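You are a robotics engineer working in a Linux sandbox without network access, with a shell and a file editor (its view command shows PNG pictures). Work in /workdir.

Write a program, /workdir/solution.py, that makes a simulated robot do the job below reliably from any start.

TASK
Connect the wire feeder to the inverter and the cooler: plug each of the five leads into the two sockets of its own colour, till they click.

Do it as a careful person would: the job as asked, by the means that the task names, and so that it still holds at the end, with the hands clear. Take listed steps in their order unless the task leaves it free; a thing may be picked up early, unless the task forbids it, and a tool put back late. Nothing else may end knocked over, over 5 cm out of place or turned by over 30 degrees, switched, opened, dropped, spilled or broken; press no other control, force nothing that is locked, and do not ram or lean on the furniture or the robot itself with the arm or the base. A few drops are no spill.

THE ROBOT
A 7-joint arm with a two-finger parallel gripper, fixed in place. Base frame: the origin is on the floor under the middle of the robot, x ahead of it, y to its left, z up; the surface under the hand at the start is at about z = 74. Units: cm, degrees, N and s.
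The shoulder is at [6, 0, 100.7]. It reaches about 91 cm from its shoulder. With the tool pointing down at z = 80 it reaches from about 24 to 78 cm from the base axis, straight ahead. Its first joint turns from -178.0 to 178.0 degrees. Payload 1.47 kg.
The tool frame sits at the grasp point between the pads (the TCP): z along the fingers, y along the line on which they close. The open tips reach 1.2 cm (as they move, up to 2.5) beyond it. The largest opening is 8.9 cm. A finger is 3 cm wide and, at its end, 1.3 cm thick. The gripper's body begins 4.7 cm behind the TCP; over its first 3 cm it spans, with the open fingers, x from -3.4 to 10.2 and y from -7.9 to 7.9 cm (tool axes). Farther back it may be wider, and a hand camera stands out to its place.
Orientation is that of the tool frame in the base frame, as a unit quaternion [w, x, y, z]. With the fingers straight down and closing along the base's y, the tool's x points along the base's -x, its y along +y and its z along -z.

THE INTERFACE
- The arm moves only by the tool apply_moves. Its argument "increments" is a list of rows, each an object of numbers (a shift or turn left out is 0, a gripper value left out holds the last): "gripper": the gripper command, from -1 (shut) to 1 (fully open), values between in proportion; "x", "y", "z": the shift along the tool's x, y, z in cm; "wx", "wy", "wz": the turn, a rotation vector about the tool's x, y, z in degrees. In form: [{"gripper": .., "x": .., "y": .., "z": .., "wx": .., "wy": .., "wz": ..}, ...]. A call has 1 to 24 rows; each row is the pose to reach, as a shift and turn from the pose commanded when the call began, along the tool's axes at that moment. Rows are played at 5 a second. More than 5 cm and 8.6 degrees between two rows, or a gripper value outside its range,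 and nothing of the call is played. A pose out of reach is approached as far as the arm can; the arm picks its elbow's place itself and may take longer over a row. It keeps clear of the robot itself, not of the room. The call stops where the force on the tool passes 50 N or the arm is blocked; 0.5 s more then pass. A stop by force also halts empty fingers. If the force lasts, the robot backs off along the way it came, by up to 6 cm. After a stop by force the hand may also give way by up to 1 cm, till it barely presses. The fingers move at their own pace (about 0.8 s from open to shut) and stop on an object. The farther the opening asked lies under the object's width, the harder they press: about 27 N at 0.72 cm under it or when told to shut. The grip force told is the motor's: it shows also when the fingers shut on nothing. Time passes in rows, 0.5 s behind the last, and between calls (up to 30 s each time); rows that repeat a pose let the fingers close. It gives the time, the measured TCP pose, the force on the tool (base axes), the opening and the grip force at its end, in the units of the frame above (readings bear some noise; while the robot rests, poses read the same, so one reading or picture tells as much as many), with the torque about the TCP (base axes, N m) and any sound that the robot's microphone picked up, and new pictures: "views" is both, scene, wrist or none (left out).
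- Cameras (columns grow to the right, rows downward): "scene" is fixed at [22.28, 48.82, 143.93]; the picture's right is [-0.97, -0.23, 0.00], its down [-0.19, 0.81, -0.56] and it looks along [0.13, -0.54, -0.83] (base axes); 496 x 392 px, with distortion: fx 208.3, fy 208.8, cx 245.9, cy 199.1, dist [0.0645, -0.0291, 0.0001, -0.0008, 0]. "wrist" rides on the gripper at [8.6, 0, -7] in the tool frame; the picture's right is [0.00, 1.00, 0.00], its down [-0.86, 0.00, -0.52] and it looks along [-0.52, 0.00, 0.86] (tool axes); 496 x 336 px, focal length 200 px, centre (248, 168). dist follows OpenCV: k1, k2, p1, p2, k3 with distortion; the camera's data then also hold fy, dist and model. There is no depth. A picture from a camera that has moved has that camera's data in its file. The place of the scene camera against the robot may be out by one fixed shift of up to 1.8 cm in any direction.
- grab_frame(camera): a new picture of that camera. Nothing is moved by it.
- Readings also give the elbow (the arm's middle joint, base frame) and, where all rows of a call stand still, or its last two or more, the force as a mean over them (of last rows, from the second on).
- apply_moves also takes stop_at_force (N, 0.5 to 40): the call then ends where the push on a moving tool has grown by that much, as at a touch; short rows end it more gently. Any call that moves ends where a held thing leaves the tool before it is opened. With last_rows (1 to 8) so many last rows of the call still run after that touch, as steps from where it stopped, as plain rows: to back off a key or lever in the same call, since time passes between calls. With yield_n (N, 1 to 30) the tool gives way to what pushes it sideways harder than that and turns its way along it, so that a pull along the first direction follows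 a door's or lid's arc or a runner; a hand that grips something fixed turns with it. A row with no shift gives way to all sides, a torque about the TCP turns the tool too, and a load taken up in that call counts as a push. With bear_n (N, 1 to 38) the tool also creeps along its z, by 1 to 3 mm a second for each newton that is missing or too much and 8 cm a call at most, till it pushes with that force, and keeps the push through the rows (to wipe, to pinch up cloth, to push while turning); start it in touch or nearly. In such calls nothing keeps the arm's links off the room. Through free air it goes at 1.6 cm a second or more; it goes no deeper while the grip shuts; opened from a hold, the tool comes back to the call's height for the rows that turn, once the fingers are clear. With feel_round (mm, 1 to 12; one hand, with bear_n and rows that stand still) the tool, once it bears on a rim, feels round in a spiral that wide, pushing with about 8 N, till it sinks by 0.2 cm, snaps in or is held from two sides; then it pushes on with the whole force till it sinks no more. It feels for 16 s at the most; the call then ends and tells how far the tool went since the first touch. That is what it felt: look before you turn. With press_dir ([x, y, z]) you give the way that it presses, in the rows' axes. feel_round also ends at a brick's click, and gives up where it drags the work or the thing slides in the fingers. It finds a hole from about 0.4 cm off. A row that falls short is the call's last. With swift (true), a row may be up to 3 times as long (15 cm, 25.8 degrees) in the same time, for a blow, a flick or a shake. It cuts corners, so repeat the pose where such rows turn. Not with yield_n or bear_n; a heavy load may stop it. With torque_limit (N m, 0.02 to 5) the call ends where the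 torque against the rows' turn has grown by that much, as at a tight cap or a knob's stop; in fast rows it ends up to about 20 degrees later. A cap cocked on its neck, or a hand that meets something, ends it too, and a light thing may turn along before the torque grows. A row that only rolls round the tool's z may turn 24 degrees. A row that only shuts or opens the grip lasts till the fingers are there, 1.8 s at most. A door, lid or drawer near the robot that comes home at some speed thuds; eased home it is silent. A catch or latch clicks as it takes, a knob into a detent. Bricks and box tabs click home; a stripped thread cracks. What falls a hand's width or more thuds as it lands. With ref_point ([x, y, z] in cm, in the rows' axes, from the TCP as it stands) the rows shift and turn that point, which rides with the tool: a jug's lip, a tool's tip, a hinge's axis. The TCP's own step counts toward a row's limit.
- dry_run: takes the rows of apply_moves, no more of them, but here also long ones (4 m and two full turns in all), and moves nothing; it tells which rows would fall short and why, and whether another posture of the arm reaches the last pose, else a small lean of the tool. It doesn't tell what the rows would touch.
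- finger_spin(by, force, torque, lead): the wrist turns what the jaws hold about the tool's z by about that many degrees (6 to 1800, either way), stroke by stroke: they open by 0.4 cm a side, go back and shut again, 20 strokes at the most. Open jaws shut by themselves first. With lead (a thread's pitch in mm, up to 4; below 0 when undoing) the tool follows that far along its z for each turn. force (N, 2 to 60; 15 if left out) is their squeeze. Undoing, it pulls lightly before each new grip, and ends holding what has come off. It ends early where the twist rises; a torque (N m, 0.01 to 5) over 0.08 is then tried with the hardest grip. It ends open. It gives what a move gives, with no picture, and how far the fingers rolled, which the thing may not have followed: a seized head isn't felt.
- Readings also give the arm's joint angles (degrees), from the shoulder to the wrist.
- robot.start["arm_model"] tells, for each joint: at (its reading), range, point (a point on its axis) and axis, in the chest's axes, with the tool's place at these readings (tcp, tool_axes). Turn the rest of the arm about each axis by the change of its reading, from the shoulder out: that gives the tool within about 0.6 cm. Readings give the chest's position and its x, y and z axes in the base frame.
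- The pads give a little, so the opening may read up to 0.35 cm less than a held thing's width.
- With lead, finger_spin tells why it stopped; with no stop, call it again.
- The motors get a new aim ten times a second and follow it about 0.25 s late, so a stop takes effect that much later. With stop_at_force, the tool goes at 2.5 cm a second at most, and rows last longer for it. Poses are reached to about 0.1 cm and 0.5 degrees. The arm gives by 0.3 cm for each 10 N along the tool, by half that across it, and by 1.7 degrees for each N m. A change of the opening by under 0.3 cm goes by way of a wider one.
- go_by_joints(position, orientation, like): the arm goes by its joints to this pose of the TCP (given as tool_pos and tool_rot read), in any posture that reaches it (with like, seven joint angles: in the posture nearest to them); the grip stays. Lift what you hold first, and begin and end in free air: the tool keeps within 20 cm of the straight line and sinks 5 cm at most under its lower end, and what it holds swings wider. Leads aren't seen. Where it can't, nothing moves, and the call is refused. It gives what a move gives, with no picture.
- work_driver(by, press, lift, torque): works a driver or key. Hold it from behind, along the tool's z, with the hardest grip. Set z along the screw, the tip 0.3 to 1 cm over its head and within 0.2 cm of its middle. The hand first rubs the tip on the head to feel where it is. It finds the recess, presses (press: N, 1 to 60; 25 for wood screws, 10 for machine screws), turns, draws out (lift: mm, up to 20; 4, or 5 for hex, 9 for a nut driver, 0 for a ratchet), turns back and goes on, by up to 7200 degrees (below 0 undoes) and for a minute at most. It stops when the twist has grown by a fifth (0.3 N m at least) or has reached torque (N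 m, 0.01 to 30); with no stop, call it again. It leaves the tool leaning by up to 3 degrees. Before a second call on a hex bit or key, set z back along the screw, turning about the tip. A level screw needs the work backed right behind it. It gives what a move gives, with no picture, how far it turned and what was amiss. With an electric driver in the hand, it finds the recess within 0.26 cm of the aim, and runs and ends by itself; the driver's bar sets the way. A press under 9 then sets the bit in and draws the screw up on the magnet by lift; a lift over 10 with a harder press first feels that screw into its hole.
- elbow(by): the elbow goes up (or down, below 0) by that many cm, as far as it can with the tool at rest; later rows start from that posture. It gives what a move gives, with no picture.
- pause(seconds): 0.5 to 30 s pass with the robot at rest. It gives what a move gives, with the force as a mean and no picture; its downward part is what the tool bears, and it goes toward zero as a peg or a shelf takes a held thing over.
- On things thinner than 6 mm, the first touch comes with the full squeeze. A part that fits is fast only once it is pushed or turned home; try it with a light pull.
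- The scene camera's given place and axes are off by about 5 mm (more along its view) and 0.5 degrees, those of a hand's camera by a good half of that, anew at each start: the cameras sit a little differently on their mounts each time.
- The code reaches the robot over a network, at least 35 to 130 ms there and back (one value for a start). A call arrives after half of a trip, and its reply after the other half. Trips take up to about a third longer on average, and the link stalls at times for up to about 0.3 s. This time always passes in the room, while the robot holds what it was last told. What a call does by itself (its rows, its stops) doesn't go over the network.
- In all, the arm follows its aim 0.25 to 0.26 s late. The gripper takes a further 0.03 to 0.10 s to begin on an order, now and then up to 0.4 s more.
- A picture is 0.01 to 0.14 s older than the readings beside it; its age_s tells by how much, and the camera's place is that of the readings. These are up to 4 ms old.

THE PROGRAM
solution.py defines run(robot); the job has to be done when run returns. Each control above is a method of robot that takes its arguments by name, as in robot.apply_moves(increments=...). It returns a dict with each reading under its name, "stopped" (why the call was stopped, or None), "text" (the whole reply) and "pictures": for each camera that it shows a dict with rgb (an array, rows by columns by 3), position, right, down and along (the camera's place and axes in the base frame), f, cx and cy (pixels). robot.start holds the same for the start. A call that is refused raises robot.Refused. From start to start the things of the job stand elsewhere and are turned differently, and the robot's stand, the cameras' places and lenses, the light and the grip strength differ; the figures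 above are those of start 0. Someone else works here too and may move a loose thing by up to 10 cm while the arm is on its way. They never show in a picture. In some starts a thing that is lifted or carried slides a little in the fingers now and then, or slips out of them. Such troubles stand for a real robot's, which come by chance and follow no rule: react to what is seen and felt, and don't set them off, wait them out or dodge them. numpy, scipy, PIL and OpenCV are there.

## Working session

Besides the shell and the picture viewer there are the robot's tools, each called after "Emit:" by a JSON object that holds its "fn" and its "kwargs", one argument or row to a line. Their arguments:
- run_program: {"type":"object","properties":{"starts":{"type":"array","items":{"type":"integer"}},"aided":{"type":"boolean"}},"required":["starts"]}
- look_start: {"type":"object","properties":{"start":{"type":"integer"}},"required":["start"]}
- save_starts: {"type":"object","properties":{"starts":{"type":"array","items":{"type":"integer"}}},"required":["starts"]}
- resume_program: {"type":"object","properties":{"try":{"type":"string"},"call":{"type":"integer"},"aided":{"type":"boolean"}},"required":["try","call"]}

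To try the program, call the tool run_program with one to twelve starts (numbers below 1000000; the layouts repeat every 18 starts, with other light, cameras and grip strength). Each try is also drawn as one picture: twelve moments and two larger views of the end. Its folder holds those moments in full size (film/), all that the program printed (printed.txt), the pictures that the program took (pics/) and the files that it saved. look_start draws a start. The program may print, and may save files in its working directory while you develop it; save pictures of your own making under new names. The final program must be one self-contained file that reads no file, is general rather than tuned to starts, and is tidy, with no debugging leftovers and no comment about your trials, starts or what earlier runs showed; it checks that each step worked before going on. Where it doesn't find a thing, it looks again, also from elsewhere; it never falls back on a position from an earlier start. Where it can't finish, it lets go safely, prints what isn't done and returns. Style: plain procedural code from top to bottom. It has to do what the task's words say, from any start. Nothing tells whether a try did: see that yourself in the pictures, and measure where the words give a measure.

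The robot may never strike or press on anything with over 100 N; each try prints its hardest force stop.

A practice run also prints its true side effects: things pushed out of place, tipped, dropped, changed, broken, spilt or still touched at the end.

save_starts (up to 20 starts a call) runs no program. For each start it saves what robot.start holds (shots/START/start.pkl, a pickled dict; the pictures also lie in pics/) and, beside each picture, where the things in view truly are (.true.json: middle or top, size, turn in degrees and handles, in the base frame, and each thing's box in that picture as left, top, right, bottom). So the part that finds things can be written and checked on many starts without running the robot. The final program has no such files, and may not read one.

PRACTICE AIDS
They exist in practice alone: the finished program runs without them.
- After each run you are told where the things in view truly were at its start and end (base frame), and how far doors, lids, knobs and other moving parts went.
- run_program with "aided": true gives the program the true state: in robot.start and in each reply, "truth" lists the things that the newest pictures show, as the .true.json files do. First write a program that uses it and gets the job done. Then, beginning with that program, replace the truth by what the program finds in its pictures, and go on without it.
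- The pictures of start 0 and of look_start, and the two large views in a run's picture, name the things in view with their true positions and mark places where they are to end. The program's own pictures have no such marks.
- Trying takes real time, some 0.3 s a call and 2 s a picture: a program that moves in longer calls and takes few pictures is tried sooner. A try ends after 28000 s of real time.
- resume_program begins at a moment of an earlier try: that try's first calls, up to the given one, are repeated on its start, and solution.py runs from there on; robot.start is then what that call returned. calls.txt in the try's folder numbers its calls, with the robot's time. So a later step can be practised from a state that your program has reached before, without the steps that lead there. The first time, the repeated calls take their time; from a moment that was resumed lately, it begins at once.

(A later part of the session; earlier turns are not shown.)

Emit:
{"fn": "run_program", "kwargs": {
  "starts": [37,55,73,91,109,43,61,79,21,27,32,34],
  "aided": true
}}

```text
start 37: the program ran to its end; ended at 2478 s after 1557 calls; force stops 0; side effects: none; picture: runs/018_start37/film.png
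truly, at the start (base frame, cm): yellow control lead middle [35.9, 32.9, 74.4]; yellow plug middle [42.6, 38.6, 74.9], turned -32.0 degrees; yellow plug middle [47.7, 35.4, 74.9], turned -33.0 degrees; black power lead middle [34.5, 18.3, 74.8]; black plug middle [36.2, 30.0, 75.1], turned -24.0 degrees; black plug middle [42.1, 27.9, 75.1], turned -25.0 degrees; red water hose middle [36.5, 14.6, 74.6]; red plug middle [44.5, 22.9, 75.0], turned -57.0 degrees; red plug middle [46.4, 20.8, 74.8], turned -45.0 degrees; green gas hose middle [50.2, 13.0, 74.5]; green plug middle [54.8, 23.9, 74.8], turned -37.0 degrees; green plug middle [58.8, 21.2, 74.8], turned -33.0 degrees; blue water hose middle [57.1, 4.7, 74.5]; blue plug middle [65.6, 13.2, 74.8], turned -60.0 degrees; blue plug middle [68.6, 8.0, 74.8], turned -59.0 degrees
truly, at the end (base frame, cm): yellow control lead middle [38.4, 35.7, 76.8]; yellow plug middle [39.2, 48.2, 79.0], turned -43.0 degrees; yellow plug middle [53.3, 34.2, 79.1], turned -45.0 degrees; black power lead middle [34.8, 37.5, 78.1]; black plug middle [35.3, 52.1, 79.0], turned -42.0 degrees; black plug middle [49.3, 38.1, 79.0], turned -47.0 degrees; red water hose middle [62.8, 9.0, 77.7]; red plug middle [64.9, 22.4, 78.9], turned -43.0 degrees; red plug middle [76.1, 11.4, 79.0], turned -46.0 degrees; green gas hose middle [42.6, 29.9, 77.6]; green plug middle [43.1, 44.4, 79.0], turned -43.0 degrees; green plug middle [57.1, 30.3, 79.0], turned -46.0 degrees; blue water hose middle [59.0, 13.0, 77.4]; blue plug middle [61.0, 26.3, 78.9], turned -43.0 degrees; blue plug middle [72.1, 15.3, 78.9], turned -46.0 degrees; brass tip holder middle [8.9, 48.5, 76.5], turned -45.0 degrees

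start 55: the program ran to its end; ended at 3115 s after 1883 calls; force stops 0; side effects: none; picture: runs/018_start55/film.png
truly, at the start (base frame, cm): yellow control lead middle [35.9, 32.9, 74.4]; yellow plug middle [42.6, 38.6, 74.9], turned -32.0 degrees; yellow plug middle [47.7, 35.4, 74.9], turned -33.0 degrees; black power lead middle [34.5, 18.3, 74.8]; black plug middle [36.2, 30.0, 75.1], turned -24.0 degrees; black plug middle [42.1, 27.9, 75.1], turned -25.0 degrees; red water hose middle [36.5, 14.6, 74.6]; red plug middle [44.5, 22.9, 75.0], turned -57.0 degrees; red plug middle [46.4, 20.8, 74.8], turned -45.0 degrees; green gas hose middle [50.2, 13.0, 74.5]; green plug middle [54.8, 24.0, 74.8], turned -37.0 degrees; green plug middle [58.8, 21.3, 74.8], turned -33.0 degrees; blue water hose middle [57.1, 4.7, 74.5]; blue plug middle [65.6, 13.2, 74.8], turned -60.0 degrees; blue plug middle [68.6, 8.0, 74.8], turned -59.0 degrees
truly, at the end (base frame, cm): yellow control lead middle [38.3, 35.7, 76.6]; yellow plug middle [39.2, 48.2, 79.0], turned -43.0 degrees; yellow plug middle [53.1, 34.2, 78.9], turned -47.0 degrees; black power lead middle [34.8, 37.5, 78.0]; black plug middle [35.3, 52.1, 79.0], turned -42.0 degrees; black plug middle [49.3, 38.1, 79.0], turned -47.0 degrees; red water hose middle [47.4, 13.2, 78.6]; red plug middle [33.5, 2.6, 70.7], turned 174.0 degrees; green gas hose middle [42.6, 29.7, 77.6]; blue water hose middle [58.8, 13.0, 77.7]; blue plug middle [72.1, 15.3, 79.0], turned -46.0 degrees; brass tip holder middle [8.9, 48.5, 76.5], turned -45.0 degrees; gas diffuser middle [4.3, 53.1, 76.4], turned -45.0 degrees; insulator ring middle [0.1, 57.3, 75.8], turned -45.0 degrees; blue peg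 board middle [0.1, 57.3, 75.3], turned -45.0 degrees; copper contact tip middle [-4.2, 61.6, 76.1], turned -45.0 degrees

start 73: the program ran to its end; ended at 2696 s after 1507 calls; force stops 0; side effects: none; picture: runs/018_start73/film.png
truly, at the start (base frame, cm): yellow control lead middle [35.9, 32.9, 74.4]; yellow plug middle [42.6, 38.6, 74.9], turned -32.0 degrees; yellow plug middle [47.7, 35.4, 74.9], turned -33.0 degrees; black power lead middle [34.5, 18.3, 74.8]; black plug middle [36.2, 30.0, 75.1], turned -24.0 degrees; black plug middle [42.1, 27.9, 75.1], turned -25.0 degrees; red water hose middle [36.5, 14.6, 74.6]; red plug middle [44.5, 22.9, 75.0], turned -57.0 degrees; red plug middle [46.4, 20.8, 74.8], turned -45.0 degrees; green gas hose middle [50.2, 13.0, 74.5]; green plug middle [54.8, 24.0, 74.8], turned -37.0 degrees; green plug middle [58.8, 21.3, 74.8], turned -33.0 degrees; blue water hose middle [57.1, 4.7, 74.5]; blue plug middle [65.6, 13.2, 74.8], turned -60.0 degrees; blue plug middle [68.6, 8.0, 74.8], turned -59.0 degrees; brass tip holder middle [8.9, 48.5, 76.5], turned -45.0 degrees
truly, at the end (base frame, cm): yellow control lead middle [38.4, 35.7, 76.8]; yellow plug middle [39.2, 48.2, 79.0], turned -43.0 degrees; yellow plug middle [53.2, 34.2, 79.0], turned -46.0 degrees; black power lead middle [34.8, 37.5, 77.7]; black plug middle [35.3, 52.0, 79.0], turned -41.0 degrees; black plug middle [49.3, 38.1, 78.9], turned -48.0 degrees; red plug middle [64.9, 22.3, 79.0], turned -43.0 degrees; red plug middle [76.0, 11.4, 78.9], turned 129.0 degrees; green gas hose middle [42.5, 29.8, 78.1]; green plug middle [43.1, 44.3, 79.0], turned -42.0 degrees; blue plug middle [72.1, 15.3, 79.0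], turned -47.0 degrees; blue peg board middle [0.1, 57.3, 75.3], turned -45.0 degrees; leaflet middle [29.0, 84.8, 87.3], turned -45.0 degrees

start 91: the program ran to its end; ended at 2395 s after 1320 calls; force stops 0; side effects: none; picture: runs/018_start91/film.png
truly, at the start (base frame, cm): yellow control lead middle [35.9, 32.9, 74.4]; yellow plug middle [42.6, 38.6, 74.9], turned -32.0 degrees; yellow plug middle [47.7, 35.4, 74.9], turned -33.0 degrees; black power lead middle [34.5, 18.3, 74.8]; black plug middle [36.2, 30.0, 75.1], turned -24.0 degrees; black plug middle [42.1, 27.9, 75.1], turned -25.0 degrees; red water hose middle [36.5, 14.6, 74.6]; red plug middle [44.5, 22.9, 75.0], turned -57.0 degrees; red plug middle [46.4, 20.8, 74.8], turned -45.0 degrees; green gas hose middle [50.2, 13.0, 74.5]; green plug middle [54.8, 24.0, 74.8], turned -37.0 degrees; green plug middle [58.8, 21.3, 74.8], turned -33.0 degrees; blue water hose middle [57.1, 4.7, 74.5]; blue plug middle [65.6, 13.2, 74.8], turned -60.0 degrees; blue plug middle [68.6, 8.0, 74.8], turned -59.0 degrees
truly, at the end (base frame, cm): yellow control lead middle [38.6, 35.4, 76.6]; yellow plug middle [39.2, 48.2, 78.9], turned -42.0 degrees; yellow plug middle [53.1, 34.2, 78.9], turned -47.0 degrees; black power lead middle [34.9, 37.5, 78.2]; black plug middle [35.3, 52.1, 79.0], turned -42.0 degrees; black plug middle [49.3, 38.1, 79.0], turned -46.0 degrees; red water hose middle [62.6, 9.2, 77.7]; red plug middle [65.0, 22.5, 79.0], turned -44.0 degrees; red plug middle [76.0, 11.4, 78.9], turned -45.0 degrees; green gas hose middle [42.6, 29.9, 77.7]; green plug middle [43.1, 44.4, 79.0], turned -43.0 degrees; green plug middle [57.1, 30.3, 79.0],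 turned -46.0 degrees; blue water hose middle [58.7, 13.0, 77.3]; blue plug middle [61.1, 26.3, 78.9], turned -43.0 degrees; blue plug middle [72.0, 15.2, 78.9], turned -47.0 degrees; brass tip holder middle [8.9, 48.5, 76.5], turned -45.0 degrees

start 109: the program ran to its end; ended at 3474 s after 1884 calls; force stops 0; side effects: none; picture: runs/018_start109/film.png
truly, at the start (base frame, cm): yellow control lead middle [35.9, 32.9, 74.4]; yellow plug middle [42.6, 38.6, 74.9], turned -32.0 degrees; yellow plug middle [47.7, 35.4, 74.9], turned -33.0 degrees; black power lead middle [34.5, 18.3, 74.8]; black plug middle [36.2, 30.0, 75.1], turned -24.0 degrees; black plug middle [42.1, 27.9, 75.1], turned -25.0 degrees; red water hose middle [36.5, 14.6, 74.6]; red plug middle [44.5, 22.9, 75.0], turned -57.0 degrees; red plug middle [46.4, 20.8, 74.8], turned -45.0 degrees; green gas hose middle [50.2, 13.0, 74.5]; green plug middle [54.8, 24.0, 74.8], turned -37.0 degrees; green plug middle [58.8, 21.3, 74.8], turned -33.0 degrees; blue water hose middle [57.1, 4.7, 74.5]; blue plug middle [65.6, 13.2, 74.8], turned -60.0 degrees; blue plug middle [68.6, 8.0, 74.8], turned -59.0 degrees
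truly, at the end (base frame, cm): yellow control lead middle [38.3, 35.8, 76.7]; yellow plug middle [39.2, 48.2, 79.0], turned -43.0 degrees; yellow plug middle [53.1, 34.2, 79.0], turned -48.0 degrees; black power lead middle [36.3, 36.9, 79.2]; black plug middle [35.1, 51.8, 79.0], turned -41.0 degrees; black plug middle [49.4, 38.1, 79.0], turned -45.0 degrees; red water hose middle [60.7, 11.2, 79.8]; red plug middle [56.4, 23.7, 76.6], turned -47.0 degrees; red plug middle [75.9, 11.3, 79.0], turned -46.0 degrees; green gas hose middle [42.2, 32.9, 80.5]; green plug middle [42.9, 44.3, 79.1], turned -45.0 degrees; green plug middle [48.3, 33.5, 75.0], turned -57.0 degrees; blue water hose middle [59.9, 12.0, 78.3]; blue plug middle [60.9, 26.1, 78.9], turned -42.0 degrees; blue plug middle [72.1, 15.2, 78.9], turned -46.0 degrees

start 43: the program ran to its end; ended at 1668 s after 956 calls; force stops 0; side effects: none; picture: runs/018_start43/film.png
truly, at the start (base frame, cm): yellow control lead middle [19.1, 37.5, 74.5]; yellow plug middle [27.0, 46.5, 74.9], turned -56.0 degrees; yellow plug middle [30.4, 41.6, 74.9], turned -56.0 degrees; black power lead middle [30.3, 35.0, 74.6]; black plug middle [40.8, 40.7, 75.1], turned -76.0 degrees; black plug middle [42.3, 34.9, 75.1], turned -76.0 degrees; red water hose middle [45.3, 18.2, 74.7]; red plug middle [51.0, 28.9, 74.8], turned -43.0 degrees; red plug middle [55.7, 24.1, 74.9], turned -45.0 degrees; green gas hose middle [46.9, 14.2, 74.7]; green plug middle [58.6, 16.2, 74.9], turned -95.0 degrees; green plug middle [58.5, 11.0, 74.8], turned -92.0 degrees; blue water hose middle [67.5, -2.4, 74.5]; blue plug middle [72.1, 8.7, 74.8], turned -37.0 degrees; blue plug middle [76.9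, 5.1, 74.8], turned -37.0 degrees
truly, at the end (base frame, cm): yellow control lead middle [38.7, 33.9, 77.7]; yellow plug middle [39.1, 48.3, 79.0], turned -45.0 degrees; yellow plug middle [53.2, 34.2, 79.0], turned -47.0 degrees; black power lead middle [34.8, 37.6, 77.9]; black plug middle [35.3, 52.2, 79.0], turned -43.0 degrees; black plug middle [49.3, 38.1, 79.0], turned -47.0 degrees; red water hose middle [62.7, 9.1, 77.5]; red plug middle [65.0, 22.5, 79.0], turned -43.0 degrees; red plug middle [76.0, 11.4, 79.0], turned -47.0 degrees; green gas hose middle [42.4, 29.9, 78.9]; green plug middle [57.0, 30.4, 79.0], turned 132.0 degrees; green plug middle [43.1, 44.4, 79.0], turned 137.0 degrees; blue water hose middle [58.8, 13.0, 77.8]; blue plug middle [61.1, 26.4, 79.0], turned -43.0 degrees; blue plug middle [72.1, 15.3, 79.0], turned -46.0 degrees

start 61: the program ran to its end; ended at 1257 s after 692 calls; force stops 0; side effects: none; picture: runs/018_start61/film.png
truly, at the start (base frame, cm): yellow control lead middle [19.1, 37.5, 74.5]; yellow plug middle [27.0, 46.5, 74.9], turned -56.0 degrees; yellow plug middle [30.4, 41.6, 74.9], turned -56.0 degrees; black power lead middle [30.3, 35.0, 74.6]; black plug middle [40.8, 40.7, 75.1], turned -76.0 degrees; black plug middle [42.3, 34.9, 75.1], turned -76.0 degrees; red water hose middle [45.3, 18.2, 74.7]; red plug middle [51.0, 28.9, 74.8], turned -43.0 degrees; red plug middle [55.7, 24.1, 74.9], turned -45.0 degrees; green gas hose middle [47.0, 14.2, 74.7]; green plug middle [58.6, 16.1, 74.9], turned -95.0 degrees; green plug middle [58.5, 11.0, 74.8], turned -92.0 degrees; blue water hose middle [67.5, -2.5, 74.5]; blue plug middle [72.1, 8.7, 74.8], turned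 -37.0 degrees; blue plug middle [76.9, 5.1, 74.8], turned -37.0 degrees; brass tip holder middle [8.9, 48.5, 76.5], turned -45.0 degrees
truly, at the end (base frame, cm): yellow control lead middle [38.7, 33.7, 78.1]; yellow plug middle [39.2, 48.2, 79.1], turned -44.0 degrees; yellow plug middle [53.2, 34.2, 79.0], turned -46.0 degrees; black power lead middle [34.8, 37.6, 77.7]; black plug middle [35.3, 52.1, 79.0], turned -42.0 degrees; black plug middle [49.3, 38.1, 79.0], turned -48.0 degrees; red water hose middle [62.7, 9.1, 77.6]; red plug middle [65.0, 22.5, 79.0], turned -45.0 degrees; red plug middle [76.1, 11.4, 79.0], turned -46.0 degrees; green gas hose middle [42.5, 29.8, 78.4]; green plug middle [43.1, 44.3, 79.0], turned -43.0 degrees; green plug middle [57.1, 30.4, 79.0], turned -48.0 degrees; blue water hose middle [58.7, 13.0, 77.9]; blue plug middle [61.1, 26.3, 79.0], turned -43.0 degrees; blue plug middle [72.1, 15.3, 79.0], turned -47.0 degrees; brass tip holder middle [8.9, 48.5, 76.5], turned -45.0 degrees

start 79: the program ran to its end; ended at 1324 s after 746 calls; force stops 0; side effects: none; picture: runs/018_start79/film.png
truly, at the start (base frame, cm): yellow control lead middle [19.1, 37.5, 74.5]; yellow plug middle [27.0, 46.5, 74.9], turned -56.0 degrees; yellow plug middle [30.4, 41.6, 74.9], turned -56.0 degrees; black power lead middle [30.3, 35.0, 74.6]; black plug middle [40.8, 40.7, 75.1], turned -76.0 degrees; black plug middle [42.3, 34.9, 75.1], turned -76.0 degrees; red water hose middle [45.3, 18.2, 74.7]; red plug middle [51.0, 28.9, 74.8], turned -43.0 degrees; red plug middle [55.7, 24.1, 74.9], turned -45.0 degrees; green gas hose middle [46.9, 14.2, 74.7]; green plug middle [58.6, 16.2, 74.9],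 turned -95.0 degrees; green plug middle [58.5, 11.0, 74.8], turned -92.0 degrees; blue water hose middle [67.5, -2.4, 74.5]; blue plug middle [72.1, 8.7, 74.8], turned -37.0 degrees; blue plug middle [76.9, 5.1, 74.8], turned -37.0 degrees
truly, at the end (base frame, cm): yellow control lead middle [38.7, 33.7, 78.0]; yellow plug middle [39.2, 48.3, 79.0], turned -44.0 degrees; yellow plug middle [53.2, 34.2, 79.0], turned -46.0 degrees; black power lead middle [34.8, 37.6, 77.7]; black plug middle [35.3, 52.1, 79.0], turned -43.0 degrees; black plug middle [49.3, 38.1, 79.0], turned -48.0 degrees; red water hose middle [62.6, 9.2, 77.6]; red plug middle [64.9, 22.5, 79.0], turned -45.0 degrees; red plug middle [76.0, 11.4, 79.0], turned -46.0 degrees; green gas hose middle [42.5, 29.8, 78.3]; green plug middle [43.1, 44.4, 79.0], turned -43.0 degrees; green plug middle [57.1, 30.4, 79.0], turned -47.0 degrees; blue water hose middle [58.7, 13.0, 78.0]; blue plug middle [61.1, 26.3, 79.0], turned -43.0 degrees; blue plug middle [72.1, 15.3, 79.0], turned -47.0 degrees; brass tip holder middle [8.9, 48.5, 76.5], turned -45.0 degrees

start 21: the program ran to its end; ended at 1690 s after 913 calls; force stops 0; side effects: none; picture: runs/018_start21/film.png
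truly, at the start (base frame, cm): yellow control lead middle [42.1, 10.9, 74.5]; yellow plug middle [53.6, 14.5, 74.9], turned -87.0 degrees; yellow plug middle [53.9, 8.5, 74.9], turned -87.0 degrees; black power lead middle [45.1, 2.0, 74.6]; black plug middle [57.0, 1.9, 75.1], turned -105.0 degrees; black plug middle [55.5, -3.9, 75.1], turned -105.0 degrees; red water hose middle [42.9, -13.7, 74.5]; red plug middle [54.8, -12.2, 74.8], turned -97.0 degrees; red plug middle [54.1, -18.2, 74.8], turned -97.0 degrees; green gas hose middle [40.4, -34.8, 74.8]; green plug middle [48.1, -25.6, 74.8], turned -53.0 degrees; green plug middle [50.9, -29.5, 74.9], turned -50.0 degrees; blue water hose middle [45.0, -34.3, 75.3]; blue plug middle [54.1, -41.6, 75.0], turned -141.0 degrees; blue plug middle [52.4, -43.2, 74.9], turned -128.0 degrees
truly, at the end (base frame, cm): yellow control lead middle [56.2, 1.5, 78.2]; yellow plug middle [66.8, 11.5, 79.0], turned -90.0 degrees; yellow plug middle [66.8, -8.4, 79.0], turned -92.0 degrees; black power lead middle [56.2, 7.0, 77.5]; black plug middle [66.8, 16.9, 79.0], turned -88.0 degrees; black plug middle [66.8, -2.9, 79.0], turned -93.0 degrees; red water hose middle [55.7, -32.8, 77.6]; red plug middle [66.8, -25.1, 79.0], turned -89.0 degrees; red plug middle [66.8, -40.7, 78.9], turned -92.0 degrees; green gas hose middle [56.2, -4.1, 77.9]; green plug middle [66.8, 5.8, 79.0], turned -87.0 degrees; green plug middle [66.8, -14.0, 79.0], turned -91.0 degrees; blue water hose middle [55.7, -27.4, 78.5]; blue plug middle [66.8, -35.3, 79.0], turned 89.0 degrees; blue plug middle [66.8, -19.6, 79.0], turned 91.0 degrees; gas diffuser middle [45.6, 39.5, 76.4], turned -90.0 degrees

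start 27: the program ran to its end; ended at 1391 s after 824 calls; force stops 0; side effects: none; picture: runs/018_start27/film.png
truly, at the start (base frame, cm): yellow control lead middle [32.8, 6.4, 74.5]; yellow plug middle [45.1, 5.9, 74.9], turned -105.0 degrees; yellow plug middle [42.6, -0.2, 75.0], turned -109.0 degrees; black power lead middle [42.2, 2.3, 75.5]; black plug middle [54.0, 0.8, 75.2], turned -111.0 degrees; black plug middle [52.3, -3.9, 75.4], turned -106.0 degrees; red water hose middle [42.3, -16.0, 74.5]; red plug middle [52.9, -10.8, 74.8], turned -79.0 degrees; red plug middle [54.4, -16.6, 74.8], turned -79.0 degrees; green gas hose middle [36.1, -25.0, 74.7]; green plug middle [46.3, -30.1, 74.9], turned 72.0 degrees; green plug middle [44.2, -32.5, 75.1], turned 38.0 degrees; blue water hose middle [36.1, -44.0, 74.5]; blue plug middle [47.0, -39.1, 74.8], turned -80.0 degrees; blue plug middle [48.0, -45.0, 74.8], turned -80.0 degrees
truly, at the end (base frame, cm): yellow control lead middle [46.2, 1.4, 78.6]; yellow plug middle [56.8, 11.4, 79.1], turned -89.0 degrees; yellow plug middle [56.8, -8.5, 79.0], turned -91.0 degrees; black power lead middle [46.2, 7.0, 77.8]; black plug middle [56.8, 16.9, 79.0], turned -88.0 degrees; black plug middle [56.8, -2.9, 79.0], turned -93.0 degrees; red water hose middle [45.7, -32.9, 77.9]; red plug middle [56.8, -25.1, 79.0], turned -88.0 degrees; red plug middle [56.8, -40.7, 79.0], turned -92.0 degrees; green gas hose middle [46.2, -4.0, 78.5]; green plug middle [56.8, -14.0, 79.0], turned 89.0 degrees; green plug middle [56.8, 5.9, 79.0], turned 92.0 degrees; blue water hose middle [45.8, -27.4, 77.6]; blue plug middle [56.8, -19.5, 79.0], turned -90.0 degrees; blue plug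 middle [56.8, -35.3, 79.0], turned -90.0 degrees

start 32: the program ran to its end; ended at 1220 s after 697 calls; force stops 0; side effects: none; picture: runs/018_start32/film.png
truly, at the start (base frame, cm): yellow control lead middle [33.5, 30.3, 74.5]; yellow plug middle [36.5, 41.8, 74.9], turned -28.0 degrees; yellow plug middle [41.8, 39.0, 74.9], turned -28.0 degrees; black power lead middle [37.8, 16.1, 75.0]; black plug middle [37.7, 27.6, 75.1], turned -15.0 degrees; black plug middle [41.7, 27.4, 75.2], turned -6.0 degrees; red water hose middle [42.3, 12.7, 74.5]; red plug middle [51.6, 20.1, 74.8], turned -65.0 degrees; red plug middle [53.4, 16.3, 74.8], turned -57.0 degrees; green gas hose middle [46.0, 4.9, 74.5]; green plug middle [55.9, 11.7, 74.8], turned -70.0 degrees; green plug middle [58.0, 6.0, 74.8], turned -70.0 degrees; blue water hose middle [64.4, -7.6, 74.5]; blue plug middle [68.1, 3.8, 74.8], turned -32.0 degrees; blue plug middle [73.2, 0.6, 74.8], turned -32.0 degrees
truly, at the end (base frame, cm): yellow control lead middle [42.2, 30.4, 77.5]; yellow plug middle [42.7, 44.7, 79.0], turned -44.0 degrees; yellow plug middle [56.7, 30.7, 79.0], turned -46.0 degrees; black power lead middle [38.4, 34.0, 77.8]; black plug middle [38.8, 48.6, 79.0], turned -42.0 degrees; black plug middle [52.8, 34.6, 79.0], turned -47.0 degrees; red water hose middle [66.2, 5.7, 77.6]; red plug middle [68.5, 19.0, 79.0], turned -44.0 degrees; red plug middle [79.5, 7.9, 79.0], turned -47.0 degrees; green gas hose middle [46.0, 26.3, 78.4]; green plug middle [46.6, 40.8, 79.0], turned -42.0 degrees; green plug middle [60.6, 26.8, 79.0], turned -48.0 degrees; blue water hose middle [62.2, 9.5, 78.0]; blue plug middle [64.6, 22.8, 79.0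], turned -43.0 degrees; blue plug middle [75.6, 11.8, 79.0], turned -47.0 degrees; leaflet middle [32.5, 81.3, 87.3], turned -45.0 degrees

start 34: the program ran to its end; ended at 1257 s after 744 calls; force stops 0; side effects: none; picture: runs/018_start34/film.png
truly, at the start (base frame, cm): yellow control lead middle [37.8, 18.9, 74.5]; yellow plug middle [48.2, 25.0, 74.9], turned -74.0 degrees; yellow plug middle [49.9, 19.2, 74.9], turned -74.0 degrees; black power lead middle [30.0, 0.4, 74.9]; black plug middle [38.2, 7.8, 75.4], turned 142.0 degrees; black plug middle [40.3, 4.9, 75.2], turned 104.0 degrees; red water hose middle [34.7, -9.3, 74.5]; red plug middle [46.4, -8.4, 74.8], turned -101.0 degrees; red plug middle [45.9, -13.7, 74.8], turned -97.0 degrees; green gas hose middle [42.2, -19.2, 74.5]; green plug middle [53.4, -23.3, 74.8], turned -125.0 degrees; green plug middle [50.0, -28.3, 74.8], turned -125.0 degrees; blue water hose middle [38.2, -42.9, 74.4]; blue plug middle [47.2, -34.9, 74.8], turned -63.0 degrees; blue plug middle [49.9, -40.2, 74.8], turned -63.0 degrees
truly, at the end (base frame, cm): yellow control lead middle [46.3, 6.4, 77.5]; yellow plug middle [56.8, 16.4, 79.0], turned -88.0 degrees; yellow plug middle [56.8, -3.5, 79.0], turned -90.0 degrees; black power lead middle [48.8, 12.2, 79.9]; black plug middle [56.8, 2.2, 79.0], turned 85.0 degrees; black plug middle [56.8, 21.8, 79.0], turned -87.0 degrees; red water hose middle [45.8, -27.8, 77.5]; red plug middle [56.8, -20.1, 78.9], turned -89.0 degrees; red plug middle [56.8, -35.7, 79.0], turned -92.0 degrees; green gas hose middle [46.2, 1.0, 77.8]; green plug middle [56.8, 10.9, 78.9], turned -88.0 degrees; green plug middle [56.8, -8.9, 79.0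], turned -92.0 degrees; blue water hose middle [45.7, -22.4, 77.9]; blue plug middle [56.8, -14.6, 79.0], turned -88.0 degrees; blue plug middle [56.8, -30.2, 79.0], turned -92.0 degrees; brass tip holder middle [35.6, 38.0, 76.5], turned -90.0 degrees
```

```bash
cd /workdir && cat sm.sh lg.sh && for s in 55 109; do echo "== $s"; sh sm.sh 018_start$s; done
```

```text
# sm.sh run : one line for each round
awk '/== work/{if(l)print l; l=$1" "$4" "$0; sub(/^.*== work /,"",l); gsub(/ +/," ",l); gsub(/\[ /,"[",l); sub(/ p-?[0-9]+ s.* -> socket/," >",l); sub(/ cost /," c",l); sub(/ loops \[\]/,"",l); sub(/ loops /," ",l); gsub(/[\047]/,"",l); l=int($1)" "l}
/  plug_in/{l=l" |P"$4}
/  shifting/{x=$0; gsub(/ +/," ",x); gsub(/\[ /,"[",x); if($3=="None")l=l" |M none"; else{sub(/^.* total /,"",x); sub(/ \| next.*/,"",x); l=l" |M"($10?"b":"c")$4"/"x}}
/  took/{if($5!="True")l=l" w"$3}
/  pushed/{l=l" "($3=="True"?"OK":"NOCLICK")}
/TROUBLE/{x=$0; sub(/^.*TROUBLE /,"",x); l=l" !"substr(x,1,46)}
/ pop| thud/{l=l" ("($0~/ pop/?"pop":"thud")")"}
/approach: out/{l=l" REACH"}
/come out/{l=l" "$4"-OUT"}
/END|Traceback|Error/{print l; l=""; print}' runs/$1/log.txt
# lg.sh run from to
awk -v a=$2 -v b=$3 '$1+0>=a && $1+0<=b' runs/$1/log.txt | grep -v "BAD\|seated?\|MISSING\|PRINT" | sed 's/stopped in row [0-9]*: //; s/the force on the tool changed by as much as was aske/FORCE/; s/ pics \[[0-9, ]*\]//; s/ call [0-9]*//; s/  */ /g' | cut -c1-150
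== 55
41 green [2.8 8.2 0.8] y8 > 2 c1.7 [black, blue, red, yellow]  |Mb0.0/0.5 to [-0.2 6.7 0.8] y0
117 green [7.5 6.7 0.8] y-4 > 5 c5.9 [black, blue, red, yellow]  |Mb0.0/1.4 to [4.5 15.8 0.8] y0
196 blue [17.9 8.1 0.8] y-15 > 6 c0.0  |P0.0 OK
272 blue [19.6 9.9 0.9] y-48 > 8 c0.0  |P0.0 OK
352 black [-14.7 16.6 1.1] y21 > 0 c12.0 [yellow] TRAP |Mc3.4/6.4 to [-14.7 22.6 1.1] y21 w1.04
431 black [-9.4 16.9 1.1] y25 > 3 c4.3 [yellow]  |Mb0.0/0.2 to [-9.3 19.9 1.1] y0
508 yellow [-16.2 6.1 0.9] y13 > 1 c0.0  |P0.0 OK
594 yellow [-16.6 9.5 0.9] y-28 > 4 c1.2  |P1.2 OK
694 black [-16.8 22.2 1.1] y15 > 0 c8.5  |P1.5 OK
784 red [-12.4 19.2 0.8] y-87 > 7 c35.8 [black, green] TRAP |Mc6.0/18.5 to [-12.5 23.7 1. ] y-87 w0.76
865 black [-11.9 20.2 1.2] y-88 > 3 c10.2 [green]  |Mb2.6/16.7 to [-11.9 8.2 1.1] y-55
961 red [-10.5 21.7 1. ] y-111 > 7 c28.9 [black, green]  |Mb0.0/6.7 to [-3. 20.2 0.8] y0
1079 green [1. 15.2 0.8] y-1 > 2 c0.7  |P0.7 OK
1193 green [1.7 13.7 0.8] y-69 > 5 c1.6  |P1.6 OK
1302 black [-15.1 5.1 1.2] y-35 > 3 c2.0  |P2.1 !no grip: the fingers stopped 3.8 cm short and 
1397 black [-15.1 5.1 1.1] y-35 > 3 c8.1  |P8.3 !no grip: the fingers stopped 3.5 cm short and 
1493 red [-12.4 30.5 0.9] y-115 > 9 c19.3  |Mb0.0/7.3 to [2.6 24.5 0.8] y0
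1600 red [-8.6 19.3 0.9] y-52 > 9 c18.8 TRAP |Mc3.7/15.4 to [-5.6 23.8 0.9] y-52 w0.98
1682 red [-5.9 24.5 0.8] y-71 > 9 c18.9  |Mb0.0/2.6 to [-1.5 24.5 0.8] y-0
1764 red [-7.1 20.8 0.8] y-57 > 9 c18.5  |Mb0.3/2.8 to [1.9 16.3 0.8] y-32
1850 red [-7. 19.7 0.9] y-52 > 9 c18.5  |Mb4.8/7.5 to [5. 19.7 0.8] y-27
1942 red [-8.7 18.7 0.8] y-54 > 9 c18.2 TRAP |Mc3.7/18.6 to [-17.8 24.8 0.8] y-54 w0.96
2027 red [-16.8 27.1 0.9] y-88 > 9 c19.4  |Mb0.0/9.9 to [-19.9 21.1 0.8] y0
2119 red [-16.3 16.6 1.2] y-59 > 9 c18.9 TRAP |Mc4.9/26.7 to [-5.9 24.2 1.2] y-60 w0.66
2223 red [-15.2 14. 1.6] y-52 > 7 c18.0 TRAP |Mc4.3/13.0 to [-24.2 24.5 1.6] y-52 w0.58
2331 black [-16.3 11.2 1.1] y-51 > 3 c12.0 TRAP |Mc3.7/9.8 to [-13.3 24.7 1.1] y-96 w1.03
2436 black [-13.8 24. 1.2] y-100 > 3 c0.8  |P0.8 OK
2544 red [-31.2 22. 1. ] y11 > 7 c7.9  |P1.4 OK
3114.9 END plugged [0, 1, 2, 3, 4, 5, 6, 7, 8]
== 109
53 green [2.8 8.2 0.9] y8 > 2 c3.7 [black, blue, red, yellow]  |Mb0.0/0.5 to [-0.2 6.7 0.8] y0
141 green [7.6 6.8 0.8] y-4 > 5 c5.8 [black, blue, red, yellow]  |Mb0.0/1.3 to [4.5 15.9 0.8] y0
227 green [5.3 15. 0.8] y4 > 5 c13.2 [black, blue, red, yellow]  |Mb0.8/1.4 to [6.8 21. 0.8] y-0
321 blue [18. 8.1 0.9] y-15 > 6 c0.0  |P0.0 OK
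400 blue [20.1 10.1 0.9] y-45 > 8 c0.2  |P0.2 OK
495 black [-14.6 16.8 1.1] y21 > 0 c12.0 [yellow] TRAP |Mc3.3/6.4 to [-14.7 22.7 1.1] y21 w1.1
589 black [-9.1 17.1 1.1] y27 > 3 c6.3 [yellow]  |Mb0.0/0.3 to [-9.1 20.1 1.1] y2
678 yellow [-16.2 6.1 0.9] y13 > 1 c0.0  |P0.0 OK
767 yellow [-16.6 9.5 0.9] y-28 > 4 c1.2  |P1.2 OK
865 black [-16.8 22.8 1.1] y17 > 0 c8.6  |P1.7 OK
963 red [-11.8 19.7 0.9] y-89 > 7 c35.8 [black, green] TRAP |Mc6.5/21.3 to [-14.8 24.2 1. ] y-90 w0.74
1046 green [1.3 20.1 0.8] y-0 > 2 c0.9  |P1.1 OK
1123 green [-0.8 12.8 0.9] y-63 > 5 c1.6  |P1.6 OK
1218 black [-14.5 18.8 1.3] y-76 > 3 c12.0 TRAP |P1.4 OK
1364 red [-13.2 29.4 0.8] y-129 > 9 c18.2  |Mb0.5/9.0 to [1.8 17.4 0.8] y0
1459 red [-0.1 18.3 0.8] y-68 > 9 c17.1  |Mb0.0/1.9 to [-0.1 21.3 0.8] y-14
1551 red [-0.9 21.7 0.8] y-77 > 9 c17.6  |Mb0.0/2.7 to [-3.9 23.2 0.8] y0
1631 red [-4.2 22.8 0.8] y-74 > 9 c19.6  |Mb0.0/3.4 to [4.8 22.8 0.8] y-20
1714 red [-2.9 19. 0.8] y-58 > 9 c18.7  |Mb0.0/2.3 to [3.1 13.1 0.8] y-33
1796 red [-0.7 14.6 0.8] y-44 > 9 c6.3  |P1.6 !the lead is held back on the way
1892 red [5. 15. 1.] y-43 > 9 c5.9  |P0.7 !the lead is held back on the way
1984 red [6.8 17.9 1.1] y-49 > 9 c5.9  |P1.1 !the lead is held back on the way
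2081 red [6.5 15.4 1. ] y-30 > 9 c4.9  |P0.1 NOCLICK !it doesn't click
2246 red [7.2 18.2 1.1] y-39 > 9 c5.5  |P0.0 NOCLICK !it doesn't click
2419 red [8.7 20.6 0.9] y-41 > 9 c4.8  |P0.0 !the lead is held back on the way
2524 red [7. 15.6 1.1] y-22 > 9 c4.9  |P0.0 (pop) OK black-OUT
2611 black [-10.8 5.4 1.8] y61 > 3 c12.0  |M none !the hand can't get at it
2649 red [-5.1 4.1 1.9] y-2 > 7 c12.0 TRAP |Mc5.4/9.4 to [3.9 14.8 2.1] y14 w0.65
2732 black [-10.9 5.7 1.8] y61 > 3 c12.0  |M none !the hand can't get at it
2766 red [-4.9 4.8 2.3] y-6 > 7 c12.0 TRAP |Mc5.8/12.3 to [4. 15.4 2.4] y8 w0.54 (pop) green-OUT
2874 black [-10.9 5.3 1.8] y58 > 3 c12.0  |M none !the hand can't get at it
2904 green [-15. 16.4 1.5] y95 > 5 c3.9  |P3.0 !the lead is held back on the way
3005 red [-6.9 5.7 1.2] y-18 > 7 c12.0 TRAP |M none !the hand can't get at it
3040 green [-8.6 8. 1. ] y-2 > 5 c12.0 [black, red] TRAP |Mc13.2/16.8 to [0.5 13.8 1.1] y-32 w0.66
3123 black [-12.3 6.6 1.7] y-109 > 3 c12.0  |M none !the hand can't get at it
3155 red [27.7 0.8 3.1] y-16 > 7 c12.0  !it isn't there at a closer look
3188 black [-12.4 6.6 1.8] y-109 > 3 c12.0  |M none !the hand can't get at it
3222 red [27.8 0.8 3.1] y-18 > 7 c12.0  |Mc5.2/19.3 to [32.3 8.3 3.1] y-40 w0.65
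3309 red [-6.3 5.5 2.3] y-171 > 7 c12.0 TRAP |Mc4.9/13.9 to [1.2 8.6 2.3] y10 w0.65
3389 black [-12.1 6.6 1.7] y69 > 3 c12.0  |P18.4 OK
3473.5 END plugged [0, 1, 2, 3, 4, 6, 8, 9]
```

```bash
cd /workdir && for s in 37 73 91; do echo "== $s"; sh sm.sh 018_start$s; done; cat tl.py
```

```text
== 37
50 green [2.8 8.2 0.8] y8 > 2 c3.2 [black, blue, red, yellow]  |Mb0.0/0.5 to [-0.2 6.7 0.8] y0
125 green [7.6 6.9 0.8] y-4 > 5 c5.7 [black, blue, red, yellow]  |Mb0.0/1.4 to [4.6 15.9 0.8] y0
208 blue [17.9 8.2 0.9] y-15 > 6 c0.0  |P0.0 OK
282 blue [20. 10.2 0.8] y-50 > 8 c0.0  |P0.1 OK
362 black [-14.7 16.7 1.1] y21 > 0 c12.0 [yellow] TRAP |Mc3.3/6.3 to [-14.7 22.7 1.1] y21 w1.13
443 black [-9.3 16.9 1.1] y28 > 3 c3.7 [yellow]  |Mb0.0/0.3 to [-9.3 19.9 1.1] y3
521 yellow [-16.2 6.2 0.9] y13 > 1 c0.0  |P0.0 OK
606 yellow [-16.4 9.2 0.9] y-27 > 4 c1.2  |P1.2 OK
691 black [-16.9 22.6 1.1] y17 > 0 c8.6  |P1.6 OK
784 black [-11.1 16.9 1.1] y-75 > 3 c12.0 [green]  |Mb6.0/18.4 to [-18.6 22.9 1.1] y-96 w2.23
879 green [0.5 16. 0.8] y2 > 2 c0.9  |P0.9 OK
978 green [-3.3 12.1 0.8] y-59 > 5 c1.6  |P1.6 OK
1079 black [-18.6 20. 1.1] y-83 > 3 c1.7  |P1.4 OK
1181 red [-12.8 28.8 1.2] y-149 > 7 c12.8  |P6.8 OK
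1276 red [-21.4 17.2 1.6] y95 > 9 c12.0 TRAP |Mc4.5/24.2 to [-9.6 21.7 1.6] y105 w0.6
1349 red [7.2 2.6 0.9] y35 > 9 c12.0 TRAP |Mc4.4/29.1 to [-0.3 13.1 0.9] y81 w0.57
1424 red [10.5 2.8 0.9] y25 > 9 c12.0 TRAP |Mc4.1/34.0 to [1.4 11.8 1. ] y74 w0.63
1493 red [8.6 2.9 0.8] y26 > 9 c12.0 TRAP |Mc4.7/40.1 to [-0.4 7.3 0.9] y60 w0.31
1572 red [11.5 2.6 0.9] y15 > 9 c12.0 TRAP |Mc4.7/40.1 to [14.6 8.8 0.9] y-2 w0.6
1636 red [21.9 7.3 0.8] y-36 > 9 c10.7  |P10.8 !the lead is held back on the way
1709 red [21.7 6.9 0.9] y-33 > 9 c12.0  |P18.8 !the lead is held back on the way
1784 red [24.8 8.9 0.9] y-44 > 9 c4.1  |P4.0 !no grip: the fingers stopped 1.8 cm short and 
1854 red [24.6 8.9 0.8] y-43 > 9 c9.1  |P10.4 !no grip: the fingers stopped 1.3 cm short and 
1924 red [24.3 9. 0.8] y-42 > 9 c12.0  |P16.0 !no grip: the fingers stopped 0.4 cm short and 
1999 red [24.6 8.9 0.9] y-42 > 9 c12.0  |P14.3 !no grip: the fingers stopped 1.5 cm short and 
2068 red [24.7 8.3 0.9] y-40 > 9 c12.0  |P20.5 !no grip: the fingers stopped 1.5 cm short and 
2136 red [24.9 8. 0.8] y-40 > 9 c7.0  |P6.5 !no grip: the fingers stopped 1.5 cm short and 
2193 red [25. 7.9 0.8] y-40 > 9 c10.6  |P10.8 (pop) w1.81 !the grip is poor blue-OUT
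2283 blue [12. 3.8 0.9] y14 > 8 c12.0 TRAP |Mc3.5/5.2 to [21.2 7.2 0.9] y-14 w0.64
2341 blue [18.2 6.2 0.9] y-14 > 8 c0.0  |P0.0 OK
2411 red [26.8 7.8 0.8] y-44 > 9 c0.6  |P0.5 OK
2478.4 END plugged [0, 1, 2, 3, 4, 5, 6, 7, 8, 9]
== 73
50 green [2.8 8.1 0.8] y8 > 2 c2.0 [black, blue, red, yellow]  |Mb0.0/0.5 to [-0.2 6.7 0.8] y0
130 green [7.1 6.7 0.8] y-2 > 5 c5.8 [black, blue, red, yellow]  |Mb0.0/1.3 to [4.1 15.7 0.8] y0
213 green [5. 14.6 0.8] y4 > 5 c10.3 [black, blue, red, yellow]  |Mb0.8/1.3 to [6.5 19.1 0.8] y0
298 blue [18. 8.1 0.8] y-15 > 6 c0.0  |P0.0 OK
371 blue [20.3 10.1 0.8] y-49 > 8 c0.0  |P0.0 OK
460 black [-14.6 16.7 1.1] y21 > 0 c12.0 [yellow] TRAP |Mc3.4/6.5 to [-13.2 22.6 1.1] y21 w0.72
534 yellow [-16.1 6.2 0.9] y13 > 1 c0.0  |P0.0 OK
621 yellow [-16.5 9.1 0.9] y-27 > 4 c1.2  |P1.2 OK
715 black [-13.9 22.7 1.1] y30 > 0 c11.0  |P2.1 OK
793 black [-11.9 13.9 1.2] y-60 > 3 c12.0 TRAP |Mb11.2/30.8 to [-4.4 15.4 1.2] y-67
880 black [-9.1 14.1 1.1] y-71 > 3 c12.0 TRAP |P1.5 OK
974 red [-6.3 20. 1.2] y-109 > 7 c28.8 [green]  |Mb0.0/5.7 to [-3.3 20. 0.8] y-0
1060 green [1.3 18.7 0.8] y3 > 2 c0.9  |P1.1 OK
1135 green [0.4 13.9 0.8] y-66 > 5 c1.6  |P1.6 OK
1235 red [-14.8 21.2 0.8] y-101 > 9 c19.2  |Mb5.2/11.5 to [0.2 24.2 0.8] y0
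1326 red [-9.2 22.4 0.8] y-72 > 9 c19.9  |Mb0.0/2.7 to [-6.2 23.9 0.8] y-0
1403 red [-7.3 26. 0.9] y-80 > 9 c20.0  |Mb0.0/4.1 to [1.8 20. 0.8] y-11
1484 red [-7.7 19.7 0.8] y-57 > 9 c20.0  |Mb4.8/7.3 to [1.3 15.2 0.8] y-32
1564 red [-6.5 19.4 0.8] y-57 > 9 c20.1  |Mb6.1/8.9 to [-11. 22.5 0.8] y0
1640 red [-8.7 24.6 0.9] y-76 > 9 c20.0  |Mb0.0/4.4 to [4.7 23.1 0.8] y-20
1725 red [-8.4 20.6 0.8] y-63 > 9 c20.1  |Mb2.0/5.4 to [5.1 17.6 0.8] y-38
1806 red [-7.6 21.9 0.8] y-68 > 9 c20.1  |Mb0.0/4.5 to [10.3 23.5 0.8] y-43
1890 red [-7.6 17.7 0.8] y-49 > 9 c20.1 TRAP |Mc4.2/17.6 to [-15.1 23.7 0.8] y-48 w0.66
1967 red [-21.2 17.8 2.1] y95 > 9 c19.5 TRAP !it isn't there at a closer look
1991 red [-21.4 17.9 2.1] y93 > 9 c19.5 TRAP !it isn't there at a closer look
2015 red [-20.8 17.8 2.1] y95 > 9 c19.5 TRAP |Mb8.0/14.8 to [-19.3 23.8 2.1] y95 w1.19
2080 red [-21.4 17.8 2.1] y91 > 9 c19.4 TRAP |Mc11.4/19.2 to [-19.9 23.8 2.1] y91 w0.64
2149 red [-23.6 16.8 2.8] y54 > 9 c18.5 TRAP |Mc3.8/11.1 to [-14.6 22.8 2.8] y54 w0.59
2225 red [-4.8 28.4 1.1] y-104 > 7 c10.7  |P4.7 OK
2317 red [-21.7 18.5 1.5] y110 > 9 c12.0 TRAP |Mc4.5/29.0 to [-8.3 20. 1.4] y114 w0.63
2393 red [-4.9 10.1 0.9] y69 > 9 c12.0 TRAP |Mc3.9/8.5 to [-1.8 19.1 0.8] y97 w0.64
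2456 red [-2.4 17.8 1. ] y87 > 9 c0.6  |P0.5 !no grip: the fingers stopped 0.6 cm short and 
2518 red [-4.3 15.4 0.9] y87 > 9 c12.0 TRAP |Mb1.8/7.3 to [-4.2 22.9 0.9] y115
2594 red [-4.9 21.4 1. ] y94 > 9 c0.0  |P0.0 OK
2696.3 END plugged [0, 1, 2, 3, 4, 5, 6, 7, 8, 9]
== 91
48 green [2.8 8.1 0.8] y8 > 2 c2.4 [black, blue, red, yellow]  |Mb0.0/0.5 to [-0.2 6.7 0.8] y0
129 green [7.4 6.8 0.8] y-4 > 5 c5.9 [black, blue, red, yellow]  |Mb0.0/1.3 to [4.4 15.8 0.8] y0
210 green [5.3 15.4 0.8] y3 > 5 c14.4 [black, blue, red, yellow]  |Mb1.1/1.7 to [6.8 21.5 0.8] y0
278 blue [18. 8.1 0.8] y-15 > 6 c0.0  |P0.0 OK
350 blue [20.4 10. 0.9] y-45 > 8 c0.2  |P0.1 OK
433 black [-14.6 16.7 1.1] y21 > 0 c12.0 [yellow] TRAP |Mc3.5/6.6 to [-13.2 22.7 1.1] y21 w0.74
514 black [-9.1 17.8 1.1] y32 > 3 c10.9 [yellow]  |Mb0.0/0.5 to [-9.1 20.8 1.1] y6
594 yellow [-16.2 6.2 0.9] y13 > 1 c0.0  |P0.0 OK
678 yellow [-16.5 9.4 0.9] y-27 > 4 c1.2  |P1.2 OK
768 black [-15.5 22.7 1.1] y15 > 0 c8.6  |P1.7 OK
847 green [1.7 20.3 0.8] y2 > 2 c0.9  |P1.3 OK
932 green [0.2 14.1 0.8] y-66 > 5 c1.7  |P2.1 OK
1033 red [-13.4 20.7 0.9] y-73 > 9 c19.2  |Mb9.2/13.1 to [-7.4 22.2 0.8] y-2
1123 red [-7.9 23.7 0.8] y-78 > 9 c19.7  |Mb0.0/3.0 to [-3.4 23.7 0.8] y-0
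1202 red [-9.2 20.6 0.9] y-65 > 9 c19.7  |Mb1.6/4.4 to [-1.7 19.1 0.8] y-8
1288 red [-7.2 16.8 0.8] y-55 > 9 c20.1 TRAP |Mc4.3/17.9 to [-11.8 22.9 0.8] y-56 w0.73
1382 red [-11.3 23.6 0.8] y-67 > 9 c19.6  |Mb0.0/3.8 to [0.6 23.6 0.8] y-16
1468 red [-10.8 21.3 0.8] y-72 > 9 c19.8  |Mb0.1/4.4 to [2.7 19.8 0.8] y-11
1557 red [-9.1 18.9 0.8] y-68 > 9 c20.0 TRAP |Mc4.2/20.8 to [-16.7 24.9 0.8] y-68 w0.6
1643 red [-16.1 25.3 0.9] y-73 > 9 c19.3  |Mb0.0/6.0 to [1.8 14.8 0.8] y0
1741 red [1.7 14.7 0.8] y-30 > 9 c7.8  |P0.0 OK
1824 black [-9.7 6.9 1.5] y-50 > 3 c12.0 TRAP |Mc10.9/30.5 to [-8.2 12.9 1.5] y-63 w1.11
1905 black [-11.2 10.8 1.3] y-55 > 3 c12.0 TRAP |Mc10.2/16.2 to [-12.7 24.3 1.4] y-92 w0.78
1996 black [-13.5 20.9 1.2] y-91 > 3 c0.9  |P0.8 OK
2079 red [19.2 3. 1. ] y-9 > 7 c12.0  |Mc18.7/23.0 to [11.7 8.9 0.9] y21 !no grip: the fingers stopped 3.6 cm short and 
2137 red [19.2 2.9 0.9] y-9 > 7 c12.0  |Mc18.9/28.9 to [11.7 9. 1. ] y21 !no grip: the fingers stopped 1.5 cm short and 
2196 red [18.7 2.9 0.9] y-5 > 7 c12.0  |Mc5.7/31.8 to [11.2 7.4 0.9] y21 w0.62
2254 red [5.7 12.1 0.8] y57 > 7 c12.0 TRAP |Mb5.4/9.4 to [5.7 21.1 0.8] y81
2319 red [6. 21. 0.9] y84 > 7 c0.0  |P0.0 OK
2394.6 END plugged [0, 1, 2, 3, 4, 5, 6, 7, 8, 9]
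# tl.py run t... -> top views of the last survey scene at or before each time
from off import *
from multiprocessing import Pool
def one(a):
    run,t=a; S=dump(run)['scenes']; k=[i for i,e in enumerate(S) if len(e['colours'])==5 and e['clock']<=t+1][-1]
    job,views,cols,T=get_scene(run,k); sc=read_scene(job,views,COLOURS); im=top(job,sc,6)[:,30:]
    im=np.ascontiguousarray(im); cv2.putText(im,'%s:%d t%d'%(run[4:],k,t),(5,198),0,.4,(255,255,255),1); return im
A=[]
for a in sys.argv[1:]:
    if 'start' in a: run=a
    else: A.append((run,int(a)))
cv2.imwrite('tmp/a.png',grid(Pool(2).map(one,A,1),3))
```

```bash
cd /workdir && OMP_NUM_THREADS=1 python tl.py 018_start55 41 352 431 694 784 865 961 1079 1302 1493 1764 2544
```

```text
(no output)
```

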